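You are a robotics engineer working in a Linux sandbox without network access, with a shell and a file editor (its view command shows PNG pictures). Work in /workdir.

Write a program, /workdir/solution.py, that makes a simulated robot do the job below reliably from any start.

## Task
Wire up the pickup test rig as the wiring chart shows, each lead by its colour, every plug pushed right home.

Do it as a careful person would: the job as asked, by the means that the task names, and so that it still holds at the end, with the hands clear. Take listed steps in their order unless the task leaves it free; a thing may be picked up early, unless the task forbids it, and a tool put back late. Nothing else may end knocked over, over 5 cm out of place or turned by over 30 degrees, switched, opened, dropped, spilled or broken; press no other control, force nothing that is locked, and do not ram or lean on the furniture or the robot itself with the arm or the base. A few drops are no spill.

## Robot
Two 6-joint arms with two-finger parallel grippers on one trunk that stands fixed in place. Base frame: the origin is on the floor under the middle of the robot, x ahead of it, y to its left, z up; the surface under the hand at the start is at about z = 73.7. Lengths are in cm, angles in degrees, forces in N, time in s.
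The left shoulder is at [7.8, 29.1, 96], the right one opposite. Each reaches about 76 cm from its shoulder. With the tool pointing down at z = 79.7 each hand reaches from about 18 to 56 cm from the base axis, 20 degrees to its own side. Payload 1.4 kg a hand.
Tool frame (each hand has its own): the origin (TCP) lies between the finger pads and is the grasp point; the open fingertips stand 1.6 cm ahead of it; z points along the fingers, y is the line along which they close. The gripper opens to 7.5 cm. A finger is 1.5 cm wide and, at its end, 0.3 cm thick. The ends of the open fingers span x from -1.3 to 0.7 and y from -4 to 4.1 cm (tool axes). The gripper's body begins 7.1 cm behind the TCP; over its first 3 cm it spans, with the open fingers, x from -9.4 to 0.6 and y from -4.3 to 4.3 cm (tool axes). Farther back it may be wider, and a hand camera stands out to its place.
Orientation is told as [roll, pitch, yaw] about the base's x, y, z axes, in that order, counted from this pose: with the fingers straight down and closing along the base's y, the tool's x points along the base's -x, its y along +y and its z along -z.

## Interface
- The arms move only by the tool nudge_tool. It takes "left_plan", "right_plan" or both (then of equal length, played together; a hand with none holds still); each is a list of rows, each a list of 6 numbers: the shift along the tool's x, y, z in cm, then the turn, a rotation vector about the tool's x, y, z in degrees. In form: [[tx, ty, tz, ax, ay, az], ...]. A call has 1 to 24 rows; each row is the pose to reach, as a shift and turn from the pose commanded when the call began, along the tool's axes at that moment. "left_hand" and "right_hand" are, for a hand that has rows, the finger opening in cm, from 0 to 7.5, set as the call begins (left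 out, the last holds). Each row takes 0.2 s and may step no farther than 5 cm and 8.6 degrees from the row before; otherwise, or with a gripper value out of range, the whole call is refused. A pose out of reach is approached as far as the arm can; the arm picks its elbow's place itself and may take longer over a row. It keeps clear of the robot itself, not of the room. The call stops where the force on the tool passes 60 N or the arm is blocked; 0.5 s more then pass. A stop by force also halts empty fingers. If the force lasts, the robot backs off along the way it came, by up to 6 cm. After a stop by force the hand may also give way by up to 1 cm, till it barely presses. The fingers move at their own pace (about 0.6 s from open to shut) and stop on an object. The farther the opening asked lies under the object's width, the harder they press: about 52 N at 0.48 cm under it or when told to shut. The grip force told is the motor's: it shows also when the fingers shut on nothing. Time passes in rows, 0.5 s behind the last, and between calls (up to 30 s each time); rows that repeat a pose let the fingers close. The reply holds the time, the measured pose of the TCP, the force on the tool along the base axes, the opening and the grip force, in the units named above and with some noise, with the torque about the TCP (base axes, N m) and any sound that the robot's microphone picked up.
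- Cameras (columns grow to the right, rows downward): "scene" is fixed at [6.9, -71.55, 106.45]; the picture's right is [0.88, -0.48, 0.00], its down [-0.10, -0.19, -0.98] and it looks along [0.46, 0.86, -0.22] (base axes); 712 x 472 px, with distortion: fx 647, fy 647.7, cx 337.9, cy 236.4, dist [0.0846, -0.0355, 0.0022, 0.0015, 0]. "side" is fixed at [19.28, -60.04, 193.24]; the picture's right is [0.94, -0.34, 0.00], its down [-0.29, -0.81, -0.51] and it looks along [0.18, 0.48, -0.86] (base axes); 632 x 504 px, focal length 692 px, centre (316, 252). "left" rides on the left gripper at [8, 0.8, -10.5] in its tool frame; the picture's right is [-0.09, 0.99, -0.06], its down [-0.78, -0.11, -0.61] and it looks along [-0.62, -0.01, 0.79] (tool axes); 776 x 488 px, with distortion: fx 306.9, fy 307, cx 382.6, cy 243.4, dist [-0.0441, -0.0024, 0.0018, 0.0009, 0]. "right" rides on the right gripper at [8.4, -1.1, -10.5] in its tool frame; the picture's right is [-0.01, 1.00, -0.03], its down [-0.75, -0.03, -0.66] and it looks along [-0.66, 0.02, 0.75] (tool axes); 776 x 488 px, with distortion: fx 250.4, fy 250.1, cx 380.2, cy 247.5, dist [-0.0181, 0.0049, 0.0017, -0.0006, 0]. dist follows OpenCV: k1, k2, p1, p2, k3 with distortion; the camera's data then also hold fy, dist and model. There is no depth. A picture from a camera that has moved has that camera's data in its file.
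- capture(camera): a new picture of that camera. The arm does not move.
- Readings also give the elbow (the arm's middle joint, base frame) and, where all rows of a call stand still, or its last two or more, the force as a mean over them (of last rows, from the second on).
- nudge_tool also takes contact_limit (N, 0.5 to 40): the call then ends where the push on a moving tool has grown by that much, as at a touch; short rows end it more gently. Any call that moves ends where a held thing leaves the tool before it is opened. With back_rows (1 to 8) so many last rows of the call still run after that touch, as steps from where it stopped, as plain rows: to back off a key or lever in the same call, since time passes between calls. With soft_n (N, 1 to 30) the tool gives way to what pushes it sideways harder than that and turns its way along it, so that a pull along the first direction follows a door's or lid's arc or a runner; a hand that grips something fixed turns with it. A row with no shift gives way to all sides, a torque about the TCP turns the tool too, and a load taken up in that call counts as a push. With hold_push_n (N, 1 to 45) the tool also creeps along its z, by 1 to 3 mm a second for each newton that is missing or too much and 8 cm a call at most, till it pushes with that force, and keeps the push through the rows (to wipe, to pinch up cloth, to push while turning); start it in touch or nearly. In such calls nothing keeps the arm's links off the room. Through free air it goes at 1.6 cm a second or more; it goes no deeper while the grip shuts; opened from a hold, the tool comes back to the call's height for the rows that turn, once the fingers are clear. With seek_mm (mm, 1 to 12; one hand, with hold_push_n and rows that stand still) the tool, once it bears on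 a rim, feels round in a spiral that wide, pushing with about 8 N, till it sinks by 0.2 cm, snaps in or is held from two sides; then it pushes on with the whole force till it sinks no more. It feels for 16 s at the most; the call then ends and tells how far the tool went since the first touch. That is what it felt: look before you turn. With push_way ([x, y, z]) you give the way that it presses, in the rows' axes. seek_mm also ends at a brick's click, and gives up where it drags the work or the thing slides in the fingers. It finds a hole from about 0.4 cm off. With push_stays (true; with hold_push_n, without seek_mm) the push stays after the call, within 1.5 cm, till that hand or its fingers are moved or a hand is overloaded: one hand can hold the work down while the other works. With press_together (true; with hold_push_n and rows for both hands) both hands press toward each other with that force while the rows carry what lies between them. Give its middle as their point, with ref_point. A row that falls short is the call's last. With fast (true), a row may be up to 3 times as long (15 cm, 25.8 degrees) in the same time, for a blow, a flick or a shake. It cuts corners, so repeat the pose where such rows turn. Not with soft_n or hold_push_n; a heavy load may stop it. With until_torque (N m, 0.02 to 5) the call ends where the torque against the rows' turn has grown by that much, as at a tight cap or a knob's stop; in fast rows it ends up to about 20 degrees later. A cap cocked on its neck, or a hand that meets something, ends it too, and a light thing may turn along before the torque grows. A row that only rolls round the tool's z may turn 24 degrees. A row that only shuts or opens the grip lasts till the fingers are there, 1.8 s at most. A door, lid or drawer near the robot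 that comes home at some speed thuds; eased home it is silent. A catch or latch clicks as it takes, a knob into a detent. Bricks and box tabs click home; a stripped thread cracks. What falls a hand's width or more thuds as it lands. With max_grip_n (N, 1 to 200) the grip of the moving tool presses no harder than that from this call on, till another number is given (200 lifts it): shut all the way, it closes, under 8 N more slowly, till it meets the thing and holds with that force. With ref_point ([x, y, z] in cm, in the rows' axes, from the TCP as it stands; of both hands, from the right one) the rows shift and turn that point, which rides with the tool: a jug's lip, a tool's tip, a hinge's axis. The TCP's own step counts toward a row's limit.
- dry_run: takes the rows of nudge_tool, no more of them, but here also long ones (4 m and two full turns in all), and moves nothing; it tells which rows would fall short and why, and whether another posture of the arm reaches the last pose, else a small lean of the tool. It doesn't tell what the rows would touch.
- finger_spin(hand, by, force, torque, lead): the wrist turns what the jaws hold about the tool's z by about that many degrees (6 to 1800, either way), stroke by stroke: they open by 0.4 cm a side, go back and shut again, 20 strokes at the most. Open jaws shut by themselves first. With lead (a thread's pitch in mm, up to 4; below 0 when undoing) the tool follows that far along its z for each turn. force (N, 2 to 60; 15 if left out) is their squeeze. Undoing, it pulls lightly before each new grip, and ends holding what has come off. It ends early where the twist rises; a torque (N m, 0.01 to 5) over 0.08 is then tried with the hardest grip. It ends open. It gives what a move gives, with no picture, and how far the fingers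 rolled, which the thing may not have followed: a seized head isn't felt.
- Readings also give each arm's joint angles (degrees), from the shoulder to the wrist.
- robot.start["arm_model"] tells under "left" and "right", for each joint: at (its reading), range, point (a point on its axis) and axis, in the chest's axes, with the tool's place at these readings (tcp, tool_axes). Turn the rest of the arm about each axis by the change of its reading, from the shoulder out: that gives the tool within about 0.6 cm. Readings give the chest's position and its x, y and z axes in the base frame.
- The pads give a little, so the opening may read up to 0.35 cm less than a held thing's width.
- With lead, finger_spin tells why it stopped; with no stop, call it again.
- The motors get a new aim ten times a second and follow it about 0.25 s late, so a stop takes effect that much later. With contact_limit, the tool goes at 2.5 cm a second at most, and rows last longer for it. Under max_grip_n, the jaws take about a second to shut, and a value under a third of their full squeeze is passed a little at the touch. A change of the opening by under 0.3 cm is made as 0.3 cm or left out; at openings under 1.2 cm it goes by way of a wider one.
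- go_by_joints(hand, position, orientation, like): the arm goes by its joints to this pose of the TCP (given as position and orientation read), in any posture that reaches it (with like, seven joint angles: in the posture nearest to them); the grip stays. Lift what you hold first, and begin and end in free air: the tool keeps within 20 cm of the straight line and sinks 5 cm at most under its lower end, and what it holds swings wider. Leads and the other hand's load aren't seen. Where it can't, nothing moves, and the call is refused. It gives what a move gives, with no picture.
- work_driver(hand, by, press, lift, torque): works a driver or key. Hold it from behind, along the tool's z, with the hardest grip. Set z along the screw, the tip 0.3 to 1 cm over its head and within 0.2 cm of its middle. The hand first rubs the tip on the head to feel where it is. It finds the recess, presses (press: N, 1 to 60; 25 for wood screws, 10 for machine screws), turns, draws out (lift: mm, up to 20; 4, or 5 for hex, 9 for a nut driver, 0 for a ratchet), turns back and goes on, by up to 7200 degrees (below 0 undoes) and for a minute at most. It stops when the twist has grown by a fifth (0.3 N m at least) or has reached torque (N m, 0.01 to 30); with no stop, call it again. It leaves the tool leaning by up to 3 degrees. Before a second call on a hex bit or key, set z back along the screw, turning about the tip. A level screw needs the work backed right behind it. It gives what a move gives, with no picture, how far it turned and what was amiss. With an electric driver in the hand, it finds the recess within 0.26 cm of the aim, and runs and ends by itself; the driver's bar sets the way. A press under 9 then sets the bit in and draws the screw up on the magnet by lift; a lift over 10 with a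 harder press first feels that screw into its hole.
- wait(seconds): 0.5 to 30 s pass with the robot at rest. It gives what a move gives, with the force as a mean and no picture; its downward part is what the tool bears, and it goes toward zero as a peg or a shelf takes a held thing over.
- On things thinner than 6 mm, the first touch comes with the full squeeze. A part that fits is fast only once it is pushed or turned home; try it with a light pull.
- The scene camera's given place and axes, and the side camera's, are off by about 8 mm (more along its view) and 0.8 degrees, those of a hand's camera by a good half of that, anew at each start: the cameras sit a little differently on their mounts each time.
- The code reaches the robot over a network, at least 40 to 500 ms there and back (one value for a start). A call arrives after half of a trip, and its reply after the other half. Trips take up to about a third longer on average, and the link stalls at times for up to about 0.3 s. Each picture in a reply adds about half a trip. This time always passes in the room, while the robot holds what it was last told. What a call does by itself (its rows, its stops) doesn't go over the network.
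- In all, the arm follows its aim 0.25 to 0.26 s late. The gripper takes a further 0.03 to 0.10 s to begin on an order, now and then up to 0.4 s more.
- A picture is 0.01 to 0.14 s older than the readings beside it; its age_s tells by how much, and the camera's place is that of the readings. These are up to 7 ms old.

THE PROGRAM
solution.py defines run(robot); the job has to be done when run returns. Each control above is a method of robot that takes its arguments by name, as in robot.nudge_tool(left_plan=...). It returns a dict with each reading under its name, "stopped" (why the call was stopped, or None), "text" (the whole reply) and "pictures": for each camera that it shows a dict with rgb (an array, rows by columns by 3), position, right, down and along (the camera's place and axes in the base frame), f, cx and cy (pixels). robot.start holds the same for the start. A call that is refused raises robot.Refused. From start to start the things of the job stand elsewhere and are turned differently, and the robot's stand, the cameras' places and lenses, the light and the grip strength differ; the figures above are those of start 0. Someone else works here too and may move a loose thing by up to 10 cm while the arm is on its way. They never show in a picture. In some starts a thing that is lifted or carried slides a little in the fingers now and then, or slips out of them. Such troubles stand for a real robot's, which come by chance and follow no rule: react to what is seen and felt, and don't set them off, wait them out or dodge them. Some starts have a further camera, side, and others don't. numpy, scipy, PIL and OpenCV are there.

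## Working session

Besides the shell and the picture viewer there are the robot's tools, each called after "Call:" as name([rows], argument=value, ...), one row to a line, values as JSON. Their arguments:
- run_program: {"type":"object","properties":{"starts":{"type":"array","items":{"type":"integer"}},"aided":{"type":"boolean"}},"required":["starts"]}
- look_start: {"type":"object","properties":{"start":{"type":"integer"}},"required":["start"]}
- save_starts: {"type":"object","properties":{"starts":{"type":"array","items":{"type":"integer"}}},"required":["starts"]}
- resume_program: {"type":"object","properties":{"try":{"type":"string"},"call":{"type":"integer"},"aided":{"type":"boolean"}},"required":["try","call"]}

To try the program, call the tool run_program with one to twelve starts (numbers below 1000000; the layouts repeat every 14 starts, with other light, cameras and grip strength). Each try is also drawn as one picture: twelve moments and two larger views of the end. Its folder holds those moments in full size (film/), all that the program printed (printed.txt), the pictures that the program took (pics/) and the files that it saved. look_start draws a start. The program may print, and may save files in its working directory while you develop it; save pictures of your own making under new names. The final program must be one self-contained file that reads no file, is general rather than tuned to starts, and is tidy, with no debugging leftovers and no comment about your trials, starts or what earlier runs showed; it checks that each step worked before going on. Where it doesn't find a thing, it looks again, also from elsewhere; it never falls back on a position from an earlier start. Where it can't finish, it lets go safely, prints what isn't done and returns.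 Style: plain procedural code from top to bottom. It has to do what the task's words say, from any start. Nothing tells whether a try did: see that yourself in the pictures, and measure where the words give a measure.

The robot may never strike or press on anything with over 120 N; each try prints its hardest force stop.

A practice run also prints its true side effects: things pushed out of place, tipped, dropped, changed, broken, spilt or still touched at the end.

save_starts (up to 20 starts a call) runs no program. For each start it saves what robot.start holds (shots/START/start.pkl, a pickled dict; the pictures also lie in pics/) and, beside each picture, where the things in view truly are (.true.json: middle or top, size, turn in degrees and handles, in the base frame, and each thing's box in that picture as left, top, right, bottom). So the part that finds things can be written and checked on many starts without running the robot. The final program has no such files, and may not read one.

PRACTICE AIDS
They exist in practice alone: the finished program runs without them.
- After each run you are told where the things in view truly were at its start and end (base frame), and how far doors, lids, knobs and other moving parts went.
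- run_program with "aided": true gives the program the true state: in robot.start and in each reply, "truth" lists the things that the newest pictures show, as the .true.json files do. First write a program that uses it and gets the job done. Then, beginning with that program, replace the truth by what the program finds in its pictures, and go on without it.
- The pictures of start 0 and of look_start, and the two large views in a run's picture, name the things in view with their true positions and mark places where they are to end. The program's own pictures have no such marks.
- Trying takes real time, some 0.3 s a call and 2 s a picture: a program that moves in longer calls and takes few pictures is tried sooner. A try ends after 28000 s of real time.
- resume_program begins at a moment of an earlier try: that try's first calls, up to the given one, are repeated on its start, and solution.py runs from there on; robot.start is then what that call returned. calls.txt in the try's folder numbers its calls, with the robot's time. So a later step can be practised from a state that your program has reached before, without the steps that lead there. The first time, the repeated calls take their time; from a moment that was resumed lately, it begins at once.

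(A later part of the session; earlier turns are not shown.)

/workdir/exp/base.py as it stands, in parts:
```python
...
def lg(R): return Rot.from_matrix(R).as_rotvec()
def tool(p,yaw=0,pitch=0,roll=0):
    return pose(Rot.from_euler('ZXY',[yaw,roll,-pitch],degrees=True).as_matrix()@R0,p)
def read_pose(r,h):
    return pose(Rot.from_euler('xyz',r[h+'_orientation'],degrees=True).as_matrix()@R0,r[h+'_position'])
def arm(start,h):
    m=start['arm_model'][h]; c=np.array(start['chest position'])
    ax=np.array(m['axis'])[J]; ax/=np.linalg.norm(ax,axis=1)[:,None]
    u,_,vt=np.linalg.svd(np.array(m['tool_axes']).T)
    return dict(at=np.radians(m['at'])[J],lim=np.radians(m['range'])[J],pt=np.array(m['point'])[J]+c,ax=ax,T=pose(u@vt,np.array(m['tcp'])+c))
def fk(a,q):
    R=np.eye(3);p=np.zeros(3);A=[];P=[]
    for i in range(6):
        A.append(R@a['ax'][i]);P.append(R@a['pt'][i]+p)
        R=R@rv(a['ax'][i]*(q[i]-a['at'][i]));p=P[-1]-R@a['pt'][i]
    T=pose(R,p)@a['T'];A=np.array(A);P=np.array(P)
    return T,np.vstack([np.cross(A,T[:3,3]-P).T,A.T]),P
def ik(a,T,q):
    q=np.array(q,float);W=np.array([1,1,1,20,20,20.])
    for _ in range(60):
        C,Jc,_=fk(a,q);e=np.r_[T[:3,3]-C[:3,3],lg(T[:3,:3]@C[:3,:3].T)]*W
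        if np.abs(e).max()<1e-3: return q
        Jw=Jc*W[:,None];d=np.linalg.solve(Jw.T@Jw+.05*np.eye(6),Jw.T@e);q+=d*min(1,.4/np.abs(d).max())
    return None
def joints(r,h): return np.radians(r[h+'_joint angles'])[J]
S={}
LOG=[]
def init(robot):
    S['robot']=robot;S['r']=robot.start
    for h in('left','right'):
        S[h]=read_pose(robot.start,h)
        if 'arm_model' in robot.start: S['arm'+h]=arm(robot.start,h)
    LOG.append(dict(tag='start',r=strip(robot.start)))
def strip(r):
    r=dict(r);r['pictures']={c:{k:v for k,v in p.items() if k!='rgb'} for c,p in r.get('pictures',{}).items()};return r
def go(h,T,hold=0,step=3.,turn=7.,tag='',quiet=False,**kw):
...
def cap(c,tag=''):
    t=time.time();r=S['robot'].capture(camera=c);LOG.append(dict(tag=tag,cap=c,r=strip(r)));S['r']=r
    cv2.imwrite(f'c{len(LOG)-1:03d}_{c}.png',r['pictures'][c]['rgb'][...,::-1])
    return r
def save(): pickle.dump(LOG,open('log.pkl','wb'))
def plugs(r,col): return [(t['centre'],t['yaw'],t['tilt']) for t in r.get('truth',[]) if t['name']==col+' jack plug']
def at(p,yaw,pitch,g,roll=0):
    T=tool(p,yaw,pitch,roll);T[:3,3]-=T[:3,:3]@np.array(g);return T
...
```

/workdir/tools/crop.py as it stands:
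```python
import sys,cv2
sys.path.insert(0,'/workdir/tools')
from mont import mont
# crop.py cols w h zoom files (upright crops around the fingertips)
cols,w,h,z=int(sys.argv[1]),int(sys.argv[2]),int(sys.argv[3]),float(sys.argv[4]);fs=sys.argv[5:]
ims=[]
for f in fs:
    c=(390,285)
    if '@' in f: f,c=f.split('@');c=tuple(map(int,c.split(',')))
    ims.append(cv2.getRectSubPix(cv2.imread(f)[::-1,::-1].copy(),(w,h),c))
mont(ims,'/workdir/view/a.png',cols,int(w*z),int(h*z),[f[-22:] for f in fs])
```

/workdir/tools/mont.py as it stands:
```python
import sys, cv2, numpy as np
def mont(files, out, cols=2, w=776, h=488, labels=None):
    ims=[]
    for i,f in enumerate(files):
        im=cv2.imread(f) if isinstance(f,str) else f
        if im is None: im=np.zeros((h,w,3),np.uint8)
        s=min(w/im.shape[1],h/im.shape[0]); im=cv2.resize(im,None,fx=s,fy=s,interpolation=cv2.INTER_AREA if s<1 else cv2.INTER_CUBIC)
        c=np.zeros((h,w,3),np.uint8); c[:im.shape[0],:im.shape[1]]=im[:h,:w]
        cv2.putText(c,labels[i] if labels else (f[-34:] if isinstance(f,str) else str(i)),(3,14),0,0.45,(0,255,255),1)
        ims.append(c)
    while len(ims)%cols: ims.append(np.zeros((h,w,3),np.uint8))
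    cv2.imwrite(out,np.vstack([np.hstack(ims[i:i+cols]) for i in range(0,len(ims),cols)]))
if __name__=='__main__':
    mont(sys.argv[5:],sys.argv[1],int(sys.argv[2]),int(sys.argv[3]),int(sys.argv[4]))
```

```bash
cd /workdir; cat > exp/fric.py <<'E'
exec(open('exp/base.py').read())
np.set_printoptions(suppress=True,linewidth=200,precision=2)
for s in (0,1,8,13):
    D=pickle.load(open(f'runs/006_start{s}/sfm.pkl','rb'));h='left';a=arm(D['start'],h);V=D['V']
    Q=np.degrees([ik(a,read_pose(v['r'],h),joints(v['r'],h)) for v in V]);C=np.degrees([ik(a,v['cmd'],joints(v['r'],h)) for v in V])
    print('start',s)
    for j in range(6):
        ii=[i for i,v in enumerate(V) if v['tag']==f'j{j}'];print(' j',j,(C-Q)[ii,j],' others',(C-Q)[[i for i in range(0,49,4) if i not in ii],j])
L=[l for l in pickle.load(open('runs/011_start0/log.pkl','rb'))];h='right';a=arm(L[0]['r'],h);q0=None
for l in L[1:22]:
    q=np.degrees(ik(a,read_pose(l['r'],h),joints(l['r'],h)));c=np.degrees(ik(a,l['cmd'],joints(l['r'],h)))
    if q0 is None: q0=q
    print(c-q0,q-q0,c-q)
E
python3 exp/fric.py
```

```text
start 0
 j 0 [ 0.04 -0.21 -0.13 -0.14 -0.29  0.13  0.25  0.2 ]  others [ 0.02  0.15 -0.13 -0.    0.01 -0.08 -0.16 -0.23  0.08  0.04 -0.18]
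 j 1 [ 0.31 -0.68 -0.25 -0.31 -0.03  0.57  0.46  0.53]  others [0.26 0.17 0.24 0.17 0.06 0.11 0.17 0.17 0.19 0.15 0.08]
 j 2 [ 0.12 -0.56 -0.39 -0.2  -0.16  0.47 -0.01  0.21]  others [ 0.43 -0.18 -0.24 -0.18 -0.19 -0.3  -0.33 -0.35 -0.25 -0.27 -0.2 ]
 j 3 [ 0.65  0.11 -0.25 -0.41 -0.04  0.26  0.49  0.48]  others [-0.4   0.09  0.2   0.16  0.06  0.05 -0.04  0.19  0.1   0.25  0.22]
 j 4 [ 0.39 -0.08 -0.34 -0.32 -0.68  0.13  0.36  0.14]  others [ 0.3  -0.09 -0.05 -0.04 -0.07  0.06  0.1   0.11  0.04  0.1  -0.02]
 j 5 [ 0.41 -0.16 -0.55 -0.3  -0.33  0.12  0.33  0.21]  others [-0.21 -0.11  0.02 -0.09 -0.24 -0.26 -0.05  0.03 -0.1  -0.2  -0.1 ]
start 1
 j 0 [ 0.31 -0.17 -0.19 -0.1  -0.26  0.2   0.2   0.08]  others [ 0.25  0.05 -0.05  0.22 -0.11  0.02  0.13 -0.05  0.    0.03 -0.01]
 j 1 [ 0.54 -0.21 -0.37 -0.2  -0.34  0.46  0.24  0.3 ]  others [ 0.49  0.41  0.21  0.23  0.17  0.19  0.09  0.1   0.05  0.   -0.07]
 j 2 [-0.02 -0.58 -0.44 -0.14 -0.5  -0.02 -0.07  0.03]  others [ 0.   -0.31 -0.19  0.05 -0.14 -0.08 -0.24 -0.15 -0.14 -0.11 -0.01]
 j 3 [ 0.19 -0.08 -0.52 -0.3  -0.54  0.01  0.34  0.59]  others [-0.35  0.02 -0.12 -0.19  0.02 -0.19  0.13 -0.01  0.04  0.06 -0.22]
 j 4 [ 0.2  -0.21 -0.39 -0.63 -0.3   0.36  0.37  0.22]  others [ 0.15  0.07  0.02 -0.09 -0.07  0.03  0.06  0.06  0.06  0.2   0.06]
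 j 5 [ 0.27  0.13 -0.27 -0.42 -0.09  0.19  0.04  0.31]  others [-0.02  0.02 -0.03 -0.18 -0.19  0.   -0.06 -0.01 -0.   -0.06 -0.  ]
start 8
 j 0 [ 0.16 -0.37 -0.1  -0.12 -0.24  0.08  0.22  0.12]  others [ 0.04 -0.07 -0.05 -0.17 -0.05 -0.14  0.02  0.11  0.15  0.04 -0.04]
 j 1 [ 0.5  -0.43 -0.45 -0.37 -0.45  0.37  0.31  0.26]  others [0.27 0.05 0.05 0.2  0.07 0.07 0.1  0.1  0.1  0.08 0.03]
 j 2 [-0.02 -0.54 -0.3  -0.3  -0.35  0.21  0.15  0.13]  others [ 0.06 -0.13 -0.14 -0.15 -0.06 -0.1  -0.21 -0.18 -0.17 -0.17 -0.2 ]
 j 3 [ 0.48 -0.39 -0.23 -0.07 -0.04  0.43  0.32  0.23]  others [ 0.03  0.1   0.1   0.1  -0.05 -0.05  0.    0.19  0.05  0.03 -0.03]
 j 4 [ 0.21  0.02 -0.48  0.02 -0.6   0.14  0.37  0.29]  others [ 0.18  0.04  0.06 -0.02  0.14 -0.15 -0.02  0.01  0.08  0.15  0.03]
 j 5 [ 0.38 -0.23 -0.37 -0.15 -0.36  0.    0.36  0.11]  others [-0.01 -0.11 -0.07 -0.12 -0.03 -0.17 -0.1  -0.05  0.03  0.11  0.13]
start 13
 j 0 [ 0.   -0.46 -0.37 -0.39 -0.27  0.18  0.3   0.26]  others [-0.29  0.07  0.16  0.15  0.02 -0.04 -0.02  0.12  0.11  0.22 -0.03]
 j 1 [ 0.4  -0.47 -0.62 -0.72 -0.34  0.22  0.27  0.18]  others [ 0.75  0.44  0.1   0.07  0.07 -0.08 -0.02 -0.06 -0.09 -0.03 -0.11]
 j 2 [ 0.16 -0.1  -0.21 -0.37 -0.12  0.31  0.08  0.06]  others [ 0.33 -0.29  0.09  0.05 -0.08  0.18 -0.35 -0.12  0.06 -0.2  -0.12]
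 j 3 [ 0.62 -0.37 -0.67 -0.63 -0.13  0.54  0.55  0.58]  others [-1.03 -0.06 -0.19 -0.09  0.14 -0.03  0.11  0.18 -0.03  0.26  0.02]
 j 4 [ 0.34  0.07 -0.37 -0.4  -0.2   0.17  0.32  0.59]  others [-0.2  -0.06 -0.02 -0.08  0.12 -0.04  0.06 -0.04 -0.01  0.11  0.03]
 j 5 [ 0.33 -0.49 -0.28 -0.16 -0.16  0.3  -0.04  0.12]  others [-0.51 -0.25 -0.04 -0.04 -0.   -0.09 -0.31 -0.02 -0.07  0.02  0.09]
[ 0.23  0.69 -1.21  0.88  0.29  0.33] [0. 0. 0. 0. 0. 0.] [ 0.23  0.69 -1.21  0.88  0.29  0.33]
[-0.48  3.7  -8.14  4.55 -0.04 -0.35] [-0.42  2.85 -6.68  3.63 -0.09 -0.34] [-0.06  0.85 -1.46  0.92  0.05 -0.02]
[-1.15  3.62 -7.92  4.16 -0.36 -1.  ] [-1.15  3.21 -7.31  3.84 -0.18 -0.79] [-0.01  0.42 -0.61  0.32 -0.18 -0.2 ]
[-1.05  3.45 -7.78  4.23 -0.31 -0.9 ] [-1.13  3.18 -7.28  3.85 -0.17 -0.77] [ 0.08  0.27 -0.5   0.38 -0.14 -0.12]
[-0.95  3.28 -7.64  4.3  -0.26 -0.8 ] [-1.02  3.16 -7.27  3.85 -0.16 -0.77] [ 0.07  0.12 -0.38  0.45 -0.09 -0.03]
[-0.84  3.11 -7.51  4.37 -0.21 -0.7 ] [-0.95  3.17 -7.28  3.83 -0.18 -0.79] [ 0.11 -0.07 -0.23  0.54 -0.03  0.09]
[ -1.31   4.65 -10.48   5.63  -0.43  -1.14] [-1.19  3.86 -9.07  4.71 -0.32 -1.08] [-0.12  0.79 -1.4   0.93 -0.11 -0.06]
[ -1.76   4.47 -10.81   3.57   0.54  -1.12] [-1.25  4.15 -9.87  5.44 -0.21 -1.13] [-0.51  0.32 -0.94 -1.87  0.75  0.02]
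[ -2.44   4.19 -11.31   0.46   2.    -1.08] [ -1.31   4.25 -10.18   5.61  -0.08  -1.03] [-1.13 -0.07 -1.13 -5.15  2.08 -0.05]
[-0.39  3.29 -7.17  6.43 -1.19 -0.73] [-0.58  3.7  -7.51  6.47 -0.98 -0.77] [ 0.19 -0.4   0.34 -0.04 -0.22  0.05]
[-0.84  3.11 -7.51  4.37 -0.21 -0.7 ] [-0.79  3.61 -7.34  4.27 -0.33 -0.77] [-0.05 -0.5  -0.17  0.11  0.12  0.08]
[-0.9   3.6  -9.83  6.18 -0.23 -0.75] [-0.84  3.63 -9.16  5.76 -0.39 -0.76] [-0.06 -0.03 -0.67  0.42  0.16  0.01]
[-0.89  3.79 -9.44  5.61 -0.23 -0.75] [-0.81  3.6  -9.05  5.59 -0.32 -0.77] [-0.08  0.19 -0.4   0.01  0.09  0.03]
[-0.89  3.99 -9.08  5.04 -0.23 -0.74] [-0.9   3.68 -9.15  5.3  -0.4  -0.8 ] [ 0.01  0.31  0.07 -0.26  0.17  0.06]
[-0.89  3.83 -7.99  4.12 -0.23 -0.75] [-0.85  3.6  -7.98  4.23 -0.37 -0.75] [-0.05  0.22 -0.01 -0.1   0.14  0.  ]
[-0.89  3.61 -8.    4.35 -0.23 -0.74] [-0.84  3.58 -7.94  4.21 -0.37 -0.74] [-0.05  0.03 -0.06  0.14  0.14 -0.  ]
[ -1.35   5.17 -11.     5.63  -0.45  -1.18] [ -1.22   4.63 -10.24   5.66  -0.46  -1.06] [-0.13  0.54 -0.76 -0.03  0.02 -0.12]
[ -1.81   4.98 -11.34   3.56   0.52  -1.16] [ -1.28   4.97 -11.16   6.45  -0.34  -0.95] [-0.53  0.   -0.18 -2.89  0.86 -0.21]
[ -2.48   4.69 -11.84   0.45   1.97  -1.12] [ -1.34   5.1  -11.46   6.66  -0.28  -0.98] [-1.15 -0.41 -0.38 -6.21  2.26 -0.14]
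[-0.44  3.79 -7.65  6.4  -1.21 -0.77] [-0.52  3.82 -7.2   5.86 -0.87 -0.7 ] [ 0.08 -0.03 -0.45  0.54 -0.34 -0.07]
[-0.89  3.61 -8.    4.35 -0.23 -0.74] [-0.81  3.87 -7.79  4.88 -0.28 -0.8 ] [-0.08 -0.26 -0.22 -0.54  0.05  0.06]
```

```bash
cd /workdir; cat >> exp/base.py <<'E'
def rows(h,Ts,tag='',**kw):
    R=[]
    for X in Ts:
        D=np.linalg.inv(S[h])@X;R.append([float(v) for v in np.r_[D[:3,3],np.degrees(lg(D[:3,:3]))]])
    r=S['robot'].nudge_tool(**{h+'_plan':R},**kw);S[h]=Ts[-1].copy();S['r']=r
    LOG.append(dict(tag=tag,h=h,cmd=S[h].copy(),r=strip(r),kw=kw));return r
E
cat exp/base.py - > solution.py <<'E'
def run(robot):
    init(robot)
    x={28.46:49,32.08:44,28.9:42.5}[robot.start['left_position'][0]]
    try:
        h='left';a=S['arm'+h];go('right',tool([28,-35,98]),quiet=True)
        T0=tool([x,10,80],0,35);go(h,tool([x-6,10,84],0,35),quiet=True);r=go(h,T0,quiet=True);cap(h,'ref')
        d=np.radians([.35,.5,-.45,.5,.45,.4]);rng=np.random.default_rng(0)
        alt=lambda v:[u*(-1)**k for k,u in enumerate(v)]
        P=[[],alt([3,2.6,2.2,1.8,1.5,1.2,.9,.6]),alt([2,1.8,1.6,1.4,1.2,1,.8,.6]),list(np.repeat(alt([2,1.6,1.25,1,.7]),2)),alt(3*.87**np.arange(16)),alt([2,1.6,1.2,.8])]
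        for k,p in enumerate(P):
            for i in range(10):
                T=T0.copy();T[:3,3]+=rng.uniform(-.6,.6,3);q=ik(a,T,joints(r,h))
                r=rows(h,[T]+[fk(a,q+d*u)[0] for u in p]+[T]);cap(h,k)
    finally: save()
E
```

```text
(no output)
```

Call:
run_program(starts=[0,1,8])

```text
start 0: the program ran to its end; ended at 195 s after 124 calls; force stops 0; side effects: none; picture: runs/012_start0/film.png
truly, at the start (base frame, cm): red lead middle [31.8, 39.2, 74.1]; red jack plug middle [21.1, 37.9, 74.3], turned 91.0 degrees; red jack plug middle [23.0, 42.3, 74.2], turned 79.0 degrees; yellow lead middle [42.3, -24.1, 74.1]; yellow jack plug middle [33.5, -13.1, 74.2], turned 55.0 degrees; yellow jack plug middle [43.2, -10.6, 74.2], turned 9.0 degrees; green lead middle [45.6, -15.2, 74.0]; green jack plug middle [37.1, -1.6, 74.2], turned -116.0 degrees; green jack plug middle [36.6, 1.2, 74.2], turned 39.0 degrees; blue lead middle [38.1, 32.4, 74.5]; blue jack plug middle [30.6, 29.5, 74.4], turned 48.0 degrees; blue jack plug middle [25.2, 32.5, 74.4], turned 107.0 degrees; white lead middle [38.9, 13.9, 74.1]; white jack plug middle [28.0, 18.2, 74.4], turned 61.0 degrees; white jack plug middle [30.1, 21.9, 74.4], turned 60.0 degrees
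truly, at the end (base frame, cm): red lead middle [31.8, 39.2, 74.1]; red jack plug middle [21.1, 37.9, 74.3], turned 91.0 degrees; red jack plug middle [23.0, 42.3, 74.2], turned 79.0 degrees; yellow lead middle [42.3, -24.1, 74.1]; yellow jack plug middle [33.5, -13.1, 74.2], turned 55.0 degrees; yellow jack plug middle [43.2, -10.6, 74.2], turned 9.0 degrees; green lead middle [45.6, -15.2, 74.0]; green jack plug middle [37.1, -1.6, 74.2], turned -116.0 degrees; green jack plug middle [36.6, 1.2, 74.2], turned 39.0 degrees; blue lead middle [38.1, 32.4, 74.5]; blue jack plug middle [30.6, 29.5, 74.4], turned 48.0 degrees; blue jack plug middle [25.2, 32.5, 74.4], turned 107.0 degrees; white lead middle [38.9, 13.9, 74.1]; white jack plug middle [28.0, 18.2, 74.4], turned 61.0 degrees; white jack plug middle [30.1, 21.9, 74.4], turned 60.0 degrees; wiring chart middle [78.9, -3.0, 86.0], turned -85.0 degrees

start 1: the program ran to its end; ended at 180 s after 124 calls; force stops 0; side effects: none; picture: runs/012_start1/film.png
truly, at the start (base frame, cm): red lead middle [32.2, 42.2, 75.2]; red jack plug middle [22.5, 38.4, 75.2], turned 98.0 degrees; red jack plug middle [22.4, 42.7, 75.2], turned 100.0 degrees; yellow lead middle [24.5, -10.6, 75.0]; yellow jack plug middle [22.5, -0.9, 75.2], turned -67.0 degrees; yellow jack plug middle [27.4, 4.7, 75.2], turned 6.0 degrees; green lead middle [31.6, -24.5, 74.9]; green jack plug middle [22.7, -6.8, 75.2], turned -119.0 degrees; green jack plug middle [35.8, -8.9, 75.2], turned 1.0 degrees; blue lead middle [36.4, 29.0, 75.4]; blue jack plug middle [22.2, 28.2, 75.3], turned 90.0 degrees; blue jack plug middle [29.8, 36.1, 75.3], turned 81.0 degrees; white lead middle [35.6, 25.5, 75.3];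 white jack plug middle [25.7, 18.2, 75.3], turned 119.0 degrees; white jack plug middle [24.0, 24.5, 75.3], turned 103.0 degrees; cream pickup box middle [30.6, 59.3, 76.3], turned -53.0 degrees
truly, at the end (base frame, cm): red lead middle [32.2, 42.2, 75.2]; red jack plug middle [22.5, 38.4, 75.2], turned 98.0 degrees; red jack plug middle [22.4, 42.7, 75.2], turned 100.0 degrees; yellow lead middle [24.5, -10.6, 75.0]; yellow jack plug middle [22.5, -0.9, 75.2], turned -67.0 degrees; yellow jack plug middle [27.4, 4.7, 75.2], turned 6.0 degrees; green lead middle [31.6, -24.5, 74.9]; green jack plug middle [22.7, -6.8, 75.2], turned -119.0 degrees; green jack plug middle [35.8, -8.9, 75.2], turned 1.0 degrees; blue lead middle [36.4, 29.0, 75.4]; blue jack plug middle [22.2, 28.2, 75.3], turned 90.0 degrees; blue jack plug middle [29.8, 36.1, 75.3], turned 81.0 degrees; white lead middle [35.6, 25.5, 75.3]; white jack plug middle [25.7, 18.2, 75.3], turned 119.0 degrees; white jack plug middle [24.0, 24.5, 75.3], turned 103.0 degrees; wiring chart middle [73.5, -7.9, 88.9], turned -94.0 degrees

start 8: the program ran to its end; ended at 188 s after 124 calls; force stops 0; side effects: none; picture: runs/012_start8/film.png
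truly, at the start (base frame, cm): red lead middle [36.7, 53.8, 75.4]; red jack plug middle [28.1, 50.4, 75.3], turned 94.0 degrees; red jack plug middle [26.3, 52.7, 75.3], turned 99.0 degrees; yellow lead middle [39.6, -4.0, 75.0]; yellow jack plug middle [29.6, 6.2, 75.3], turned 30.0 degrees; yellow jack plug middle [33.1, 8.1, 75.3], turned 34.0 degrees; green lead middle [27.2, -4.6, 75.0]; green jack plug middle [19.8, 11.9, 75.3], turned -136.0 degrees; green jack plug middle [18.9, 6.5, 75.3], turned -29.0 degrees; blue lead middle [35.4, 39.6, 76.2]; blue jack plug middle [31.9, 42.2, 75.5], turned -77.0 degrees; blue jack plug middle [24.2, 45.9, 75.4], turned -158.0 degrees; white lead middle [35.5, 25.1, 75.3]; white jack plug middle [25.3, 23.7, 75.4], turned 68.0 degrees; white jack plug middle [23.3, 31.3, 75.4], turned 77.0 degrees
truly, at the end (base frame, cm): red lead middle [36.7, 53.8, 75.4]; red jack plug middle [28.1, 50.4, 75.3], turned 94.0 degrees; red jack plug middle [26.3, 52.7, 75.3], turned 99.0 degrees; yellow lead middle [39.6, -4.0, 75.0]; yellow jack plug middle [29.6, 6.2, 75.3], turned 30.0 degrees; yellow jack plug middle [33.1, 8.1, 75.3], turned 34.0 degrees; green lead middle [27.2, -4.6, 75.0]; green jack plug middle [19.8, 11.9, 75.3], turned -136.0 degrees; green jack plug middle [18.9, 6.5, 75.3], turned -29.0 degrees; blue lead middle [35.4, 39.6, 76.2]; blue jack plug middle [31.9, 42.2, 75.5], turned -77.0 degrees; blue jack plug middle [24.2, 45.9, 75.4], turned -158.0 degrees; white lead middle [35.5, 25.1, 75.3]; white jack plug middle [25.3, 23.7, 75.4], turned 68.0 degrees; white jack plug middle [23.3, 31.3, 75.4], turned 77.0 degrees; wiring chart middle [72.7, 8.1, 88.0], turned -92.0 degrees
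```

```bash
cd /workdir; cat > exp/dith.py <<'E'
exec(open('exp/base.py').read())
import sys
np.set_printoptions(suppress=True,linewidth=200,precision=2)
for run in sys.argv[1:]:
    L=pickle.load(open(run+'/log.pkl','rb'));h='left';a=arm(L[0]['r'],h);V=[(i,l,L[i-1]) for i,l in enumerate(L) if 'cap' in l]
    g0=cv2.imread(f'{run}/c{V[0][0]:03d}_left.png',0);c=V[0][1]['r']['pictures'][h]
    m=np.zeros_like(g0);m[150:240,340:430]=1;p0=cv2.goodFeaturesToTrack(g0,12,.1,4,mask=m);ctr=p0[:,0].mean(0).astype(int);tp=g0[ctr[1]-22:ctr[1]+22,ctr[0]-25:ctr[0]+25]
    U=[];C=[];M=[];tag=[];E=[]
    for i,l,mv in V[1:]:
        g=cv2.imread(f'{run}/c{i:03d}_left.png',0);s=cv2.matchTemplate(g[ctr[1]-50:ctr[1]+50,ctr[0]-55:ctr[0]+55],tp,cv2.TM_CCOEFF_NORMED);s=cv2.resize(s,None,fx=10,fy=10,interpolation=cv2.INTER_CUBIC)
        U.append(np.array(cv2.minMaxLoc(s)[3])/10*17/c['f']);C.append(mv['cmd'][:3,3]);M.append(mv['r'][h+'_position']);tag.append(l['tag']);E.append(np.degrees(ik(a,mv['cmd'],joints(mv['r'],h))-joints(mv['r'],h)))
    U,C,M,tag,E=map(np.array,(U,C,M,tag,E));A=np.c_[C,np.ones(len(C))];e=U-A@np.linalg.lstsq(A[tag>0],U[tag>0],rcond=None)[0]
    print(run)
    for k in sorted(set(tag)): print(' ',k,'image mm',e[tag==k].std(0)*10,e[tag==k].mean(0)*10,'read mm',(M-C)[tag==k].std(0)*10,'joint',E[tag==k].std(0))
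E
python3 exp/dith.py runs/012*
```

```text
runs/012_start0
  0 image mm [1.29 1.45] [-0.1  0.4] read mm [0.97 0.83 1.82] joint [0.13 0.4  0.25 0.29 0.14 0.15]
  1 image mm [0.4  0.42] [0.34 0.08] read mm [0.4  0.45 0.5 ] joint [0.06 0.11 0.09 0.13 0.07 0.1 ]
  2 image mm [0.27 0.71] [-0.09  0.36] read mm [0.82 0.44 0.39] joint [0.05 0.07 0.17 0.15 0.05 0.1 ]
  3 image mm [0.59 0.71] [-0.71 -0.22] read mm [0.54 0.3  0.8 ] joint [0.05 0.12 0.14 0.19 0.12 0.11]
  4 image mm [0.5  0.76] [ 0.08 -0.45] read mm [0.57 0.77 0.63] joint [0.07 0.1  0.2  0.13 0.11 0.1 ]
  5 image mm [0.44 0.6 ] [0.39 0.22] read mm [0.63 0.59 0.57] joint [0.1  0.1  0.14 0.19 0.11 0.08]
runs/012_start1
  0 image mm [1.39 1.17] [-0.36  0.05] read mm [1.12 1.05 1.42] joint [0.16 0.35 0.23 0.27 0.16 0.14]
  1 image mm [0.27 0.43] [0.03 0.  ] read mm [0.38 0.44 0.37] joint [0.07 0.07 0.1  0.12 0.05 0.11]
  2 image mm [0.46 0.41] [-0.04  0.34] read mm [0.33 0.37 0.39] joint [0.05 0.06 0.08 0.12 0.08 0.05]
  3 image mm [0.51 0.55] [-0.47 -0.15] read mm [0.39 0.29 0.57] joint [0.05 0.05 0.2  0.23 0.12 0.1 ]
  4 image mm [0.28 0.36] [-0.06 -0.44] read mm [0.28 0.24 0.34] joint [0.05 0.06 0.05 0.09 0.06 0.09]
  5 image mm [0.29 0.41] [0.54 0.24] read mm [0.54 0.3  0.39] joint [0.06 0.07 0.1  0.1  0.1  0.08]
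runs/012_start8
  0 image mm [1.16 0.9 ] [-0.04 -0.1 ] read mm [1.04 0.89 1.44] joint [0.14 0.38 0.25 0.27 0.15 0.17]
  1 image mm [0.25 0.19] [0.01 0.01] read mm [0.26 0.32 0.19] joint [0.05 0.08 0.16 0.22 0.05 0.1 ]
  2 image mm [0.29 0.36] [-0.04  0.16] read mm [0.32 0.36 0.39] joint [0.08 0.06 0.08 0.17 0.06 0.1 ]
  3 image mm [0.44 0.36] [-0.35 -0.23] read mm [0.4  0.37 0.36] joint [0.06 0.06 0.13 0.16 0.15 0.07]
  4 image mm [0.34 0.37] [ 0.11 -0.2 ] read mm [0.43 0.27 0.42] joint [0.05 0.04 0.09 0.11 0.04 0.07]
  5 image mm [0.21 0.51] [0.27 0.27] read mm [0.56 0.44 0.48] joint [0.07 0.05 0.13 0.15 0.05 0.08]
```

```bash
cd /workdir; cat exp/base.py - > solution.py <<'E'
def run(robot):
    init(robot);np.set_printoptions(suppress=True)
    try:
        g=[0,0,1.1];h='left';go('right',tool([28,-35,98]),quiet=True)
        def turn(col,p,d,p2,yaws,th,via=None):
            off=.9 if col in('white','blue') else .25
            b=np.array([p[0]-off*np.cos(np.radians(d)),p[1]-off*np.sin(np.radians(d))-.4]);y=d-180
            q=dict(quiet=True)
            go(h,at([*b,82],y,th,g),grip=2.8,**q);go(h,at([*b,75],y,th,g),**q);go(h,at([*b,73.3],y,th,g),**q);r=go(h,S[h],grip=0,hold=3,**q);w=r[h+'_gripper_width']
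            go(h,at([*b,78],y,th,g),**q)
            go(h,at([*(via or p2),78],yaws,th,g),**q);go(h,at([*p2,76],yaws,th,g),**q);r=go(h,at([*p2,73.6],yaws,th,g),**q);a=plugs(r,col)
            go(h,S[h],grip=3,hold=2,**q);r=go(h,at([*p2,82],yaws,th,g),**q);r=go(h,at([*p2,92],yaws/2,-10,g),**q);cap(h);print(col,w,a,'->',plugs(r,col))
        turn('white',(28,18.2),150,(30,8),-150,0)
        turn('white',(30.1,21.9),150,(30,22),80,0)
        turn('blue',(25.2,32.5),197,(38,-8),-130,0,via=(38,-14))
        turn('red',(23,42.3),169,(28,44),-85,0)
        turn('red',(21.1,37.9),181,(32,25),85,-10)
    finally: save()
E
```

```text
(no output)
```

Call:
run_program(starts=[0], aided=true)

```text
start 0: the program ran to its end; ended at 99 s after 61 calls; force stops 1, the hardest at 63 N; side effects: none; picture: runs/013_start0/film.png
truly, at the start (base frame, cm): red lead middle [31.8, 39.2, 74.1]; red jack plug middle [21.1, 37.9, 74.3], turned 91.0 degrees; red jack plug middle [23.0, 42.3, 74.2], turned 79.0 degrees; yellow lead middle [42.3, -24.1, 74.1]; yellow jack plug middle [33.5, -13.1, 74.2], turned 55.0 degrees; yellow jack plug middle [43.2, -10.6, 74.2], turned 9.0 degrees; green lead middle [45.6, -15.2, 74.0]; green jack plug middle [37.1, -1.6, 74.2], turned -116.0 degrees; green jack plug middle [36.6, 1.2, 74.2], turned 39.0 degrees; blue lead middle [38.1, 32.4, 74.5]; blue jack plug middle [30.6, 29.5, 74.4], turned 48.0 degrees; blue jack plug middle [25.2, 32.5, 74.4], turned 107.0 degrees; white lead middle [38.9, 13.9, 74.1]; white jack plug middle [28.0, 18.2, 74.4], turned 61.0 degrees; white jack plug middle [30.1, 21.9, 74.4], turned 60.0 degrees
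truly, at the end (base frame, cm): red lead middle [31.8, 39.2, 74.1]; red jack plug middle [21.1, 37.9, 74.3], turned 91.0 degrees; red jack plug middle [23.0, 42.3, 74.2], turned 79.0 degrees; yellow lead middle [42.3, -24.1, 74.1]; yellow jack plug middle [33.5, -13.2, 74.2], turned 55.0 degrees; yellow jack plug middle [43.1, -10.6, 74.2], turned 9.0 degrees; green lead middle [45.6, -15.2, 74.0]; green jack plug middle [37.1, -1.5, 74.2], turned -119.0 degrees; green jack plug middle [36.6, 1.2, 74.2], turned 39.0 degrees; blue lead middle [38.9, 0.8, 74.8]; blue jack plug middle [34.1, 16.5, 74.4], turned -131.0 degrees; blue jack plug middle [35.8, -4.5, 74.7], turned -25.0 degrees; white lead middle [38.5, 11.4, 74.0]; white jack plug middle [30.0, 10.8, 74.4], turned 38.0 degrees; white jack plug middle [27.1, 17.5, 74.4], turned 80.0 degrees; cream pickup box middle [28.1, 60.0, 75.4], turned -69.0 degrees
white 1.29 [([31.2, 8.4, 74.6], -56.0, 95), ([30.2, 21.9, 74.4], 37.0, 90)] -> [([31.0, 8.9, 74.4], -52.0, 90), ([30.2, 21.9, 74.4], 37.0, 90)]
white 1.29 [([29.7, 10.6, 74.4], 50.0, 90), ([29.9, 20.6, 74.5], 172.0, 92)] -> [([29.7, 10.6, 74.4], 50.0, 90), ([29.6, 20.6, 74.4], 167.0, 90)]
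blue 1.29 [([34.1, 16.5, 74.4], -131.0, 90), ([35.9, -4.5, 74.8], -26.0, 96)] -> [([34.1, 16.5, 74.4], -131.0, 90), ([35.8, -4.5, 74.7], -25.0, 97)]
time_s: 68.8
left_position: [41.69, 35.65, 76.3]
left_orientation: [-27.9, -8.7, -53.9]
left_force: [1.6, 0.3, -0.3]
left_torque: [0.01, 0.01, 0.02]
left_gripper_width: 2.57
left_gripper_force: 0.0
left_joint angles: [-11.1, 58.5, 0.0, 72.5, 71.9, 71.4, -71.0]
left_elbow: [30.01, 34.81, 109.78]
right_position: [27.81, -34.97, 98.03]
right_orientation: [-0.2, 0.3, 0.0]
right_force: [-1.2, -0.2, -0.7]
right_torque: [0.03, 0.02, 0.05]
right_gripper_width: 7.49
right_gripper_force: 0.0
right_joint angles: [-10.6, -1.0, 0.0, 105.6, 75.7, 90.2, -10.6]
right_elbow: [7.51, -30.31, 122.4]
left joints allow a turn about the tool's z of: [40.0, -190.0]
chest position: [0.02, 0.02, 96.0]
chest axes: [[1.0, 0.0002, 0.0], [-0.0002, 1.0, 0.0], [0.0, 0.0, 1.0]]
stops so far: 1, the hardest at 63 N
stopped in row 1 (left hand): the force on the tool passed its limit at 63 N (the readings are from after the stop); the commanded pose is now the measured one
red 0.0 [([21.1, 37.9, 74.3], 91.0, 93), ([23.0, 42.3, 74.2], 79.0, 90)] -> [([21.1, 37.9, 74.3], 91.0, 93), ([23.0, 42.3, 74.2], 79.0, 90)]
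red 0.0 [([21.1, 37.9, 74.3], 91.0, 93), ([23.0, 42.3, 74.2], 79.0, 90)] -> [([21.1, 37.9, 74.3], 91.0, 93), ([23.0, 42.3, 74.2], 79.0, 90)]
```

```bash
cd /workdir/runs/013_start0; python3 ../../tools/crop.py 2 776 300 1 $(ls c0*png | sed 's/.png/.png@388,338/')
```

```text
(no output)
```

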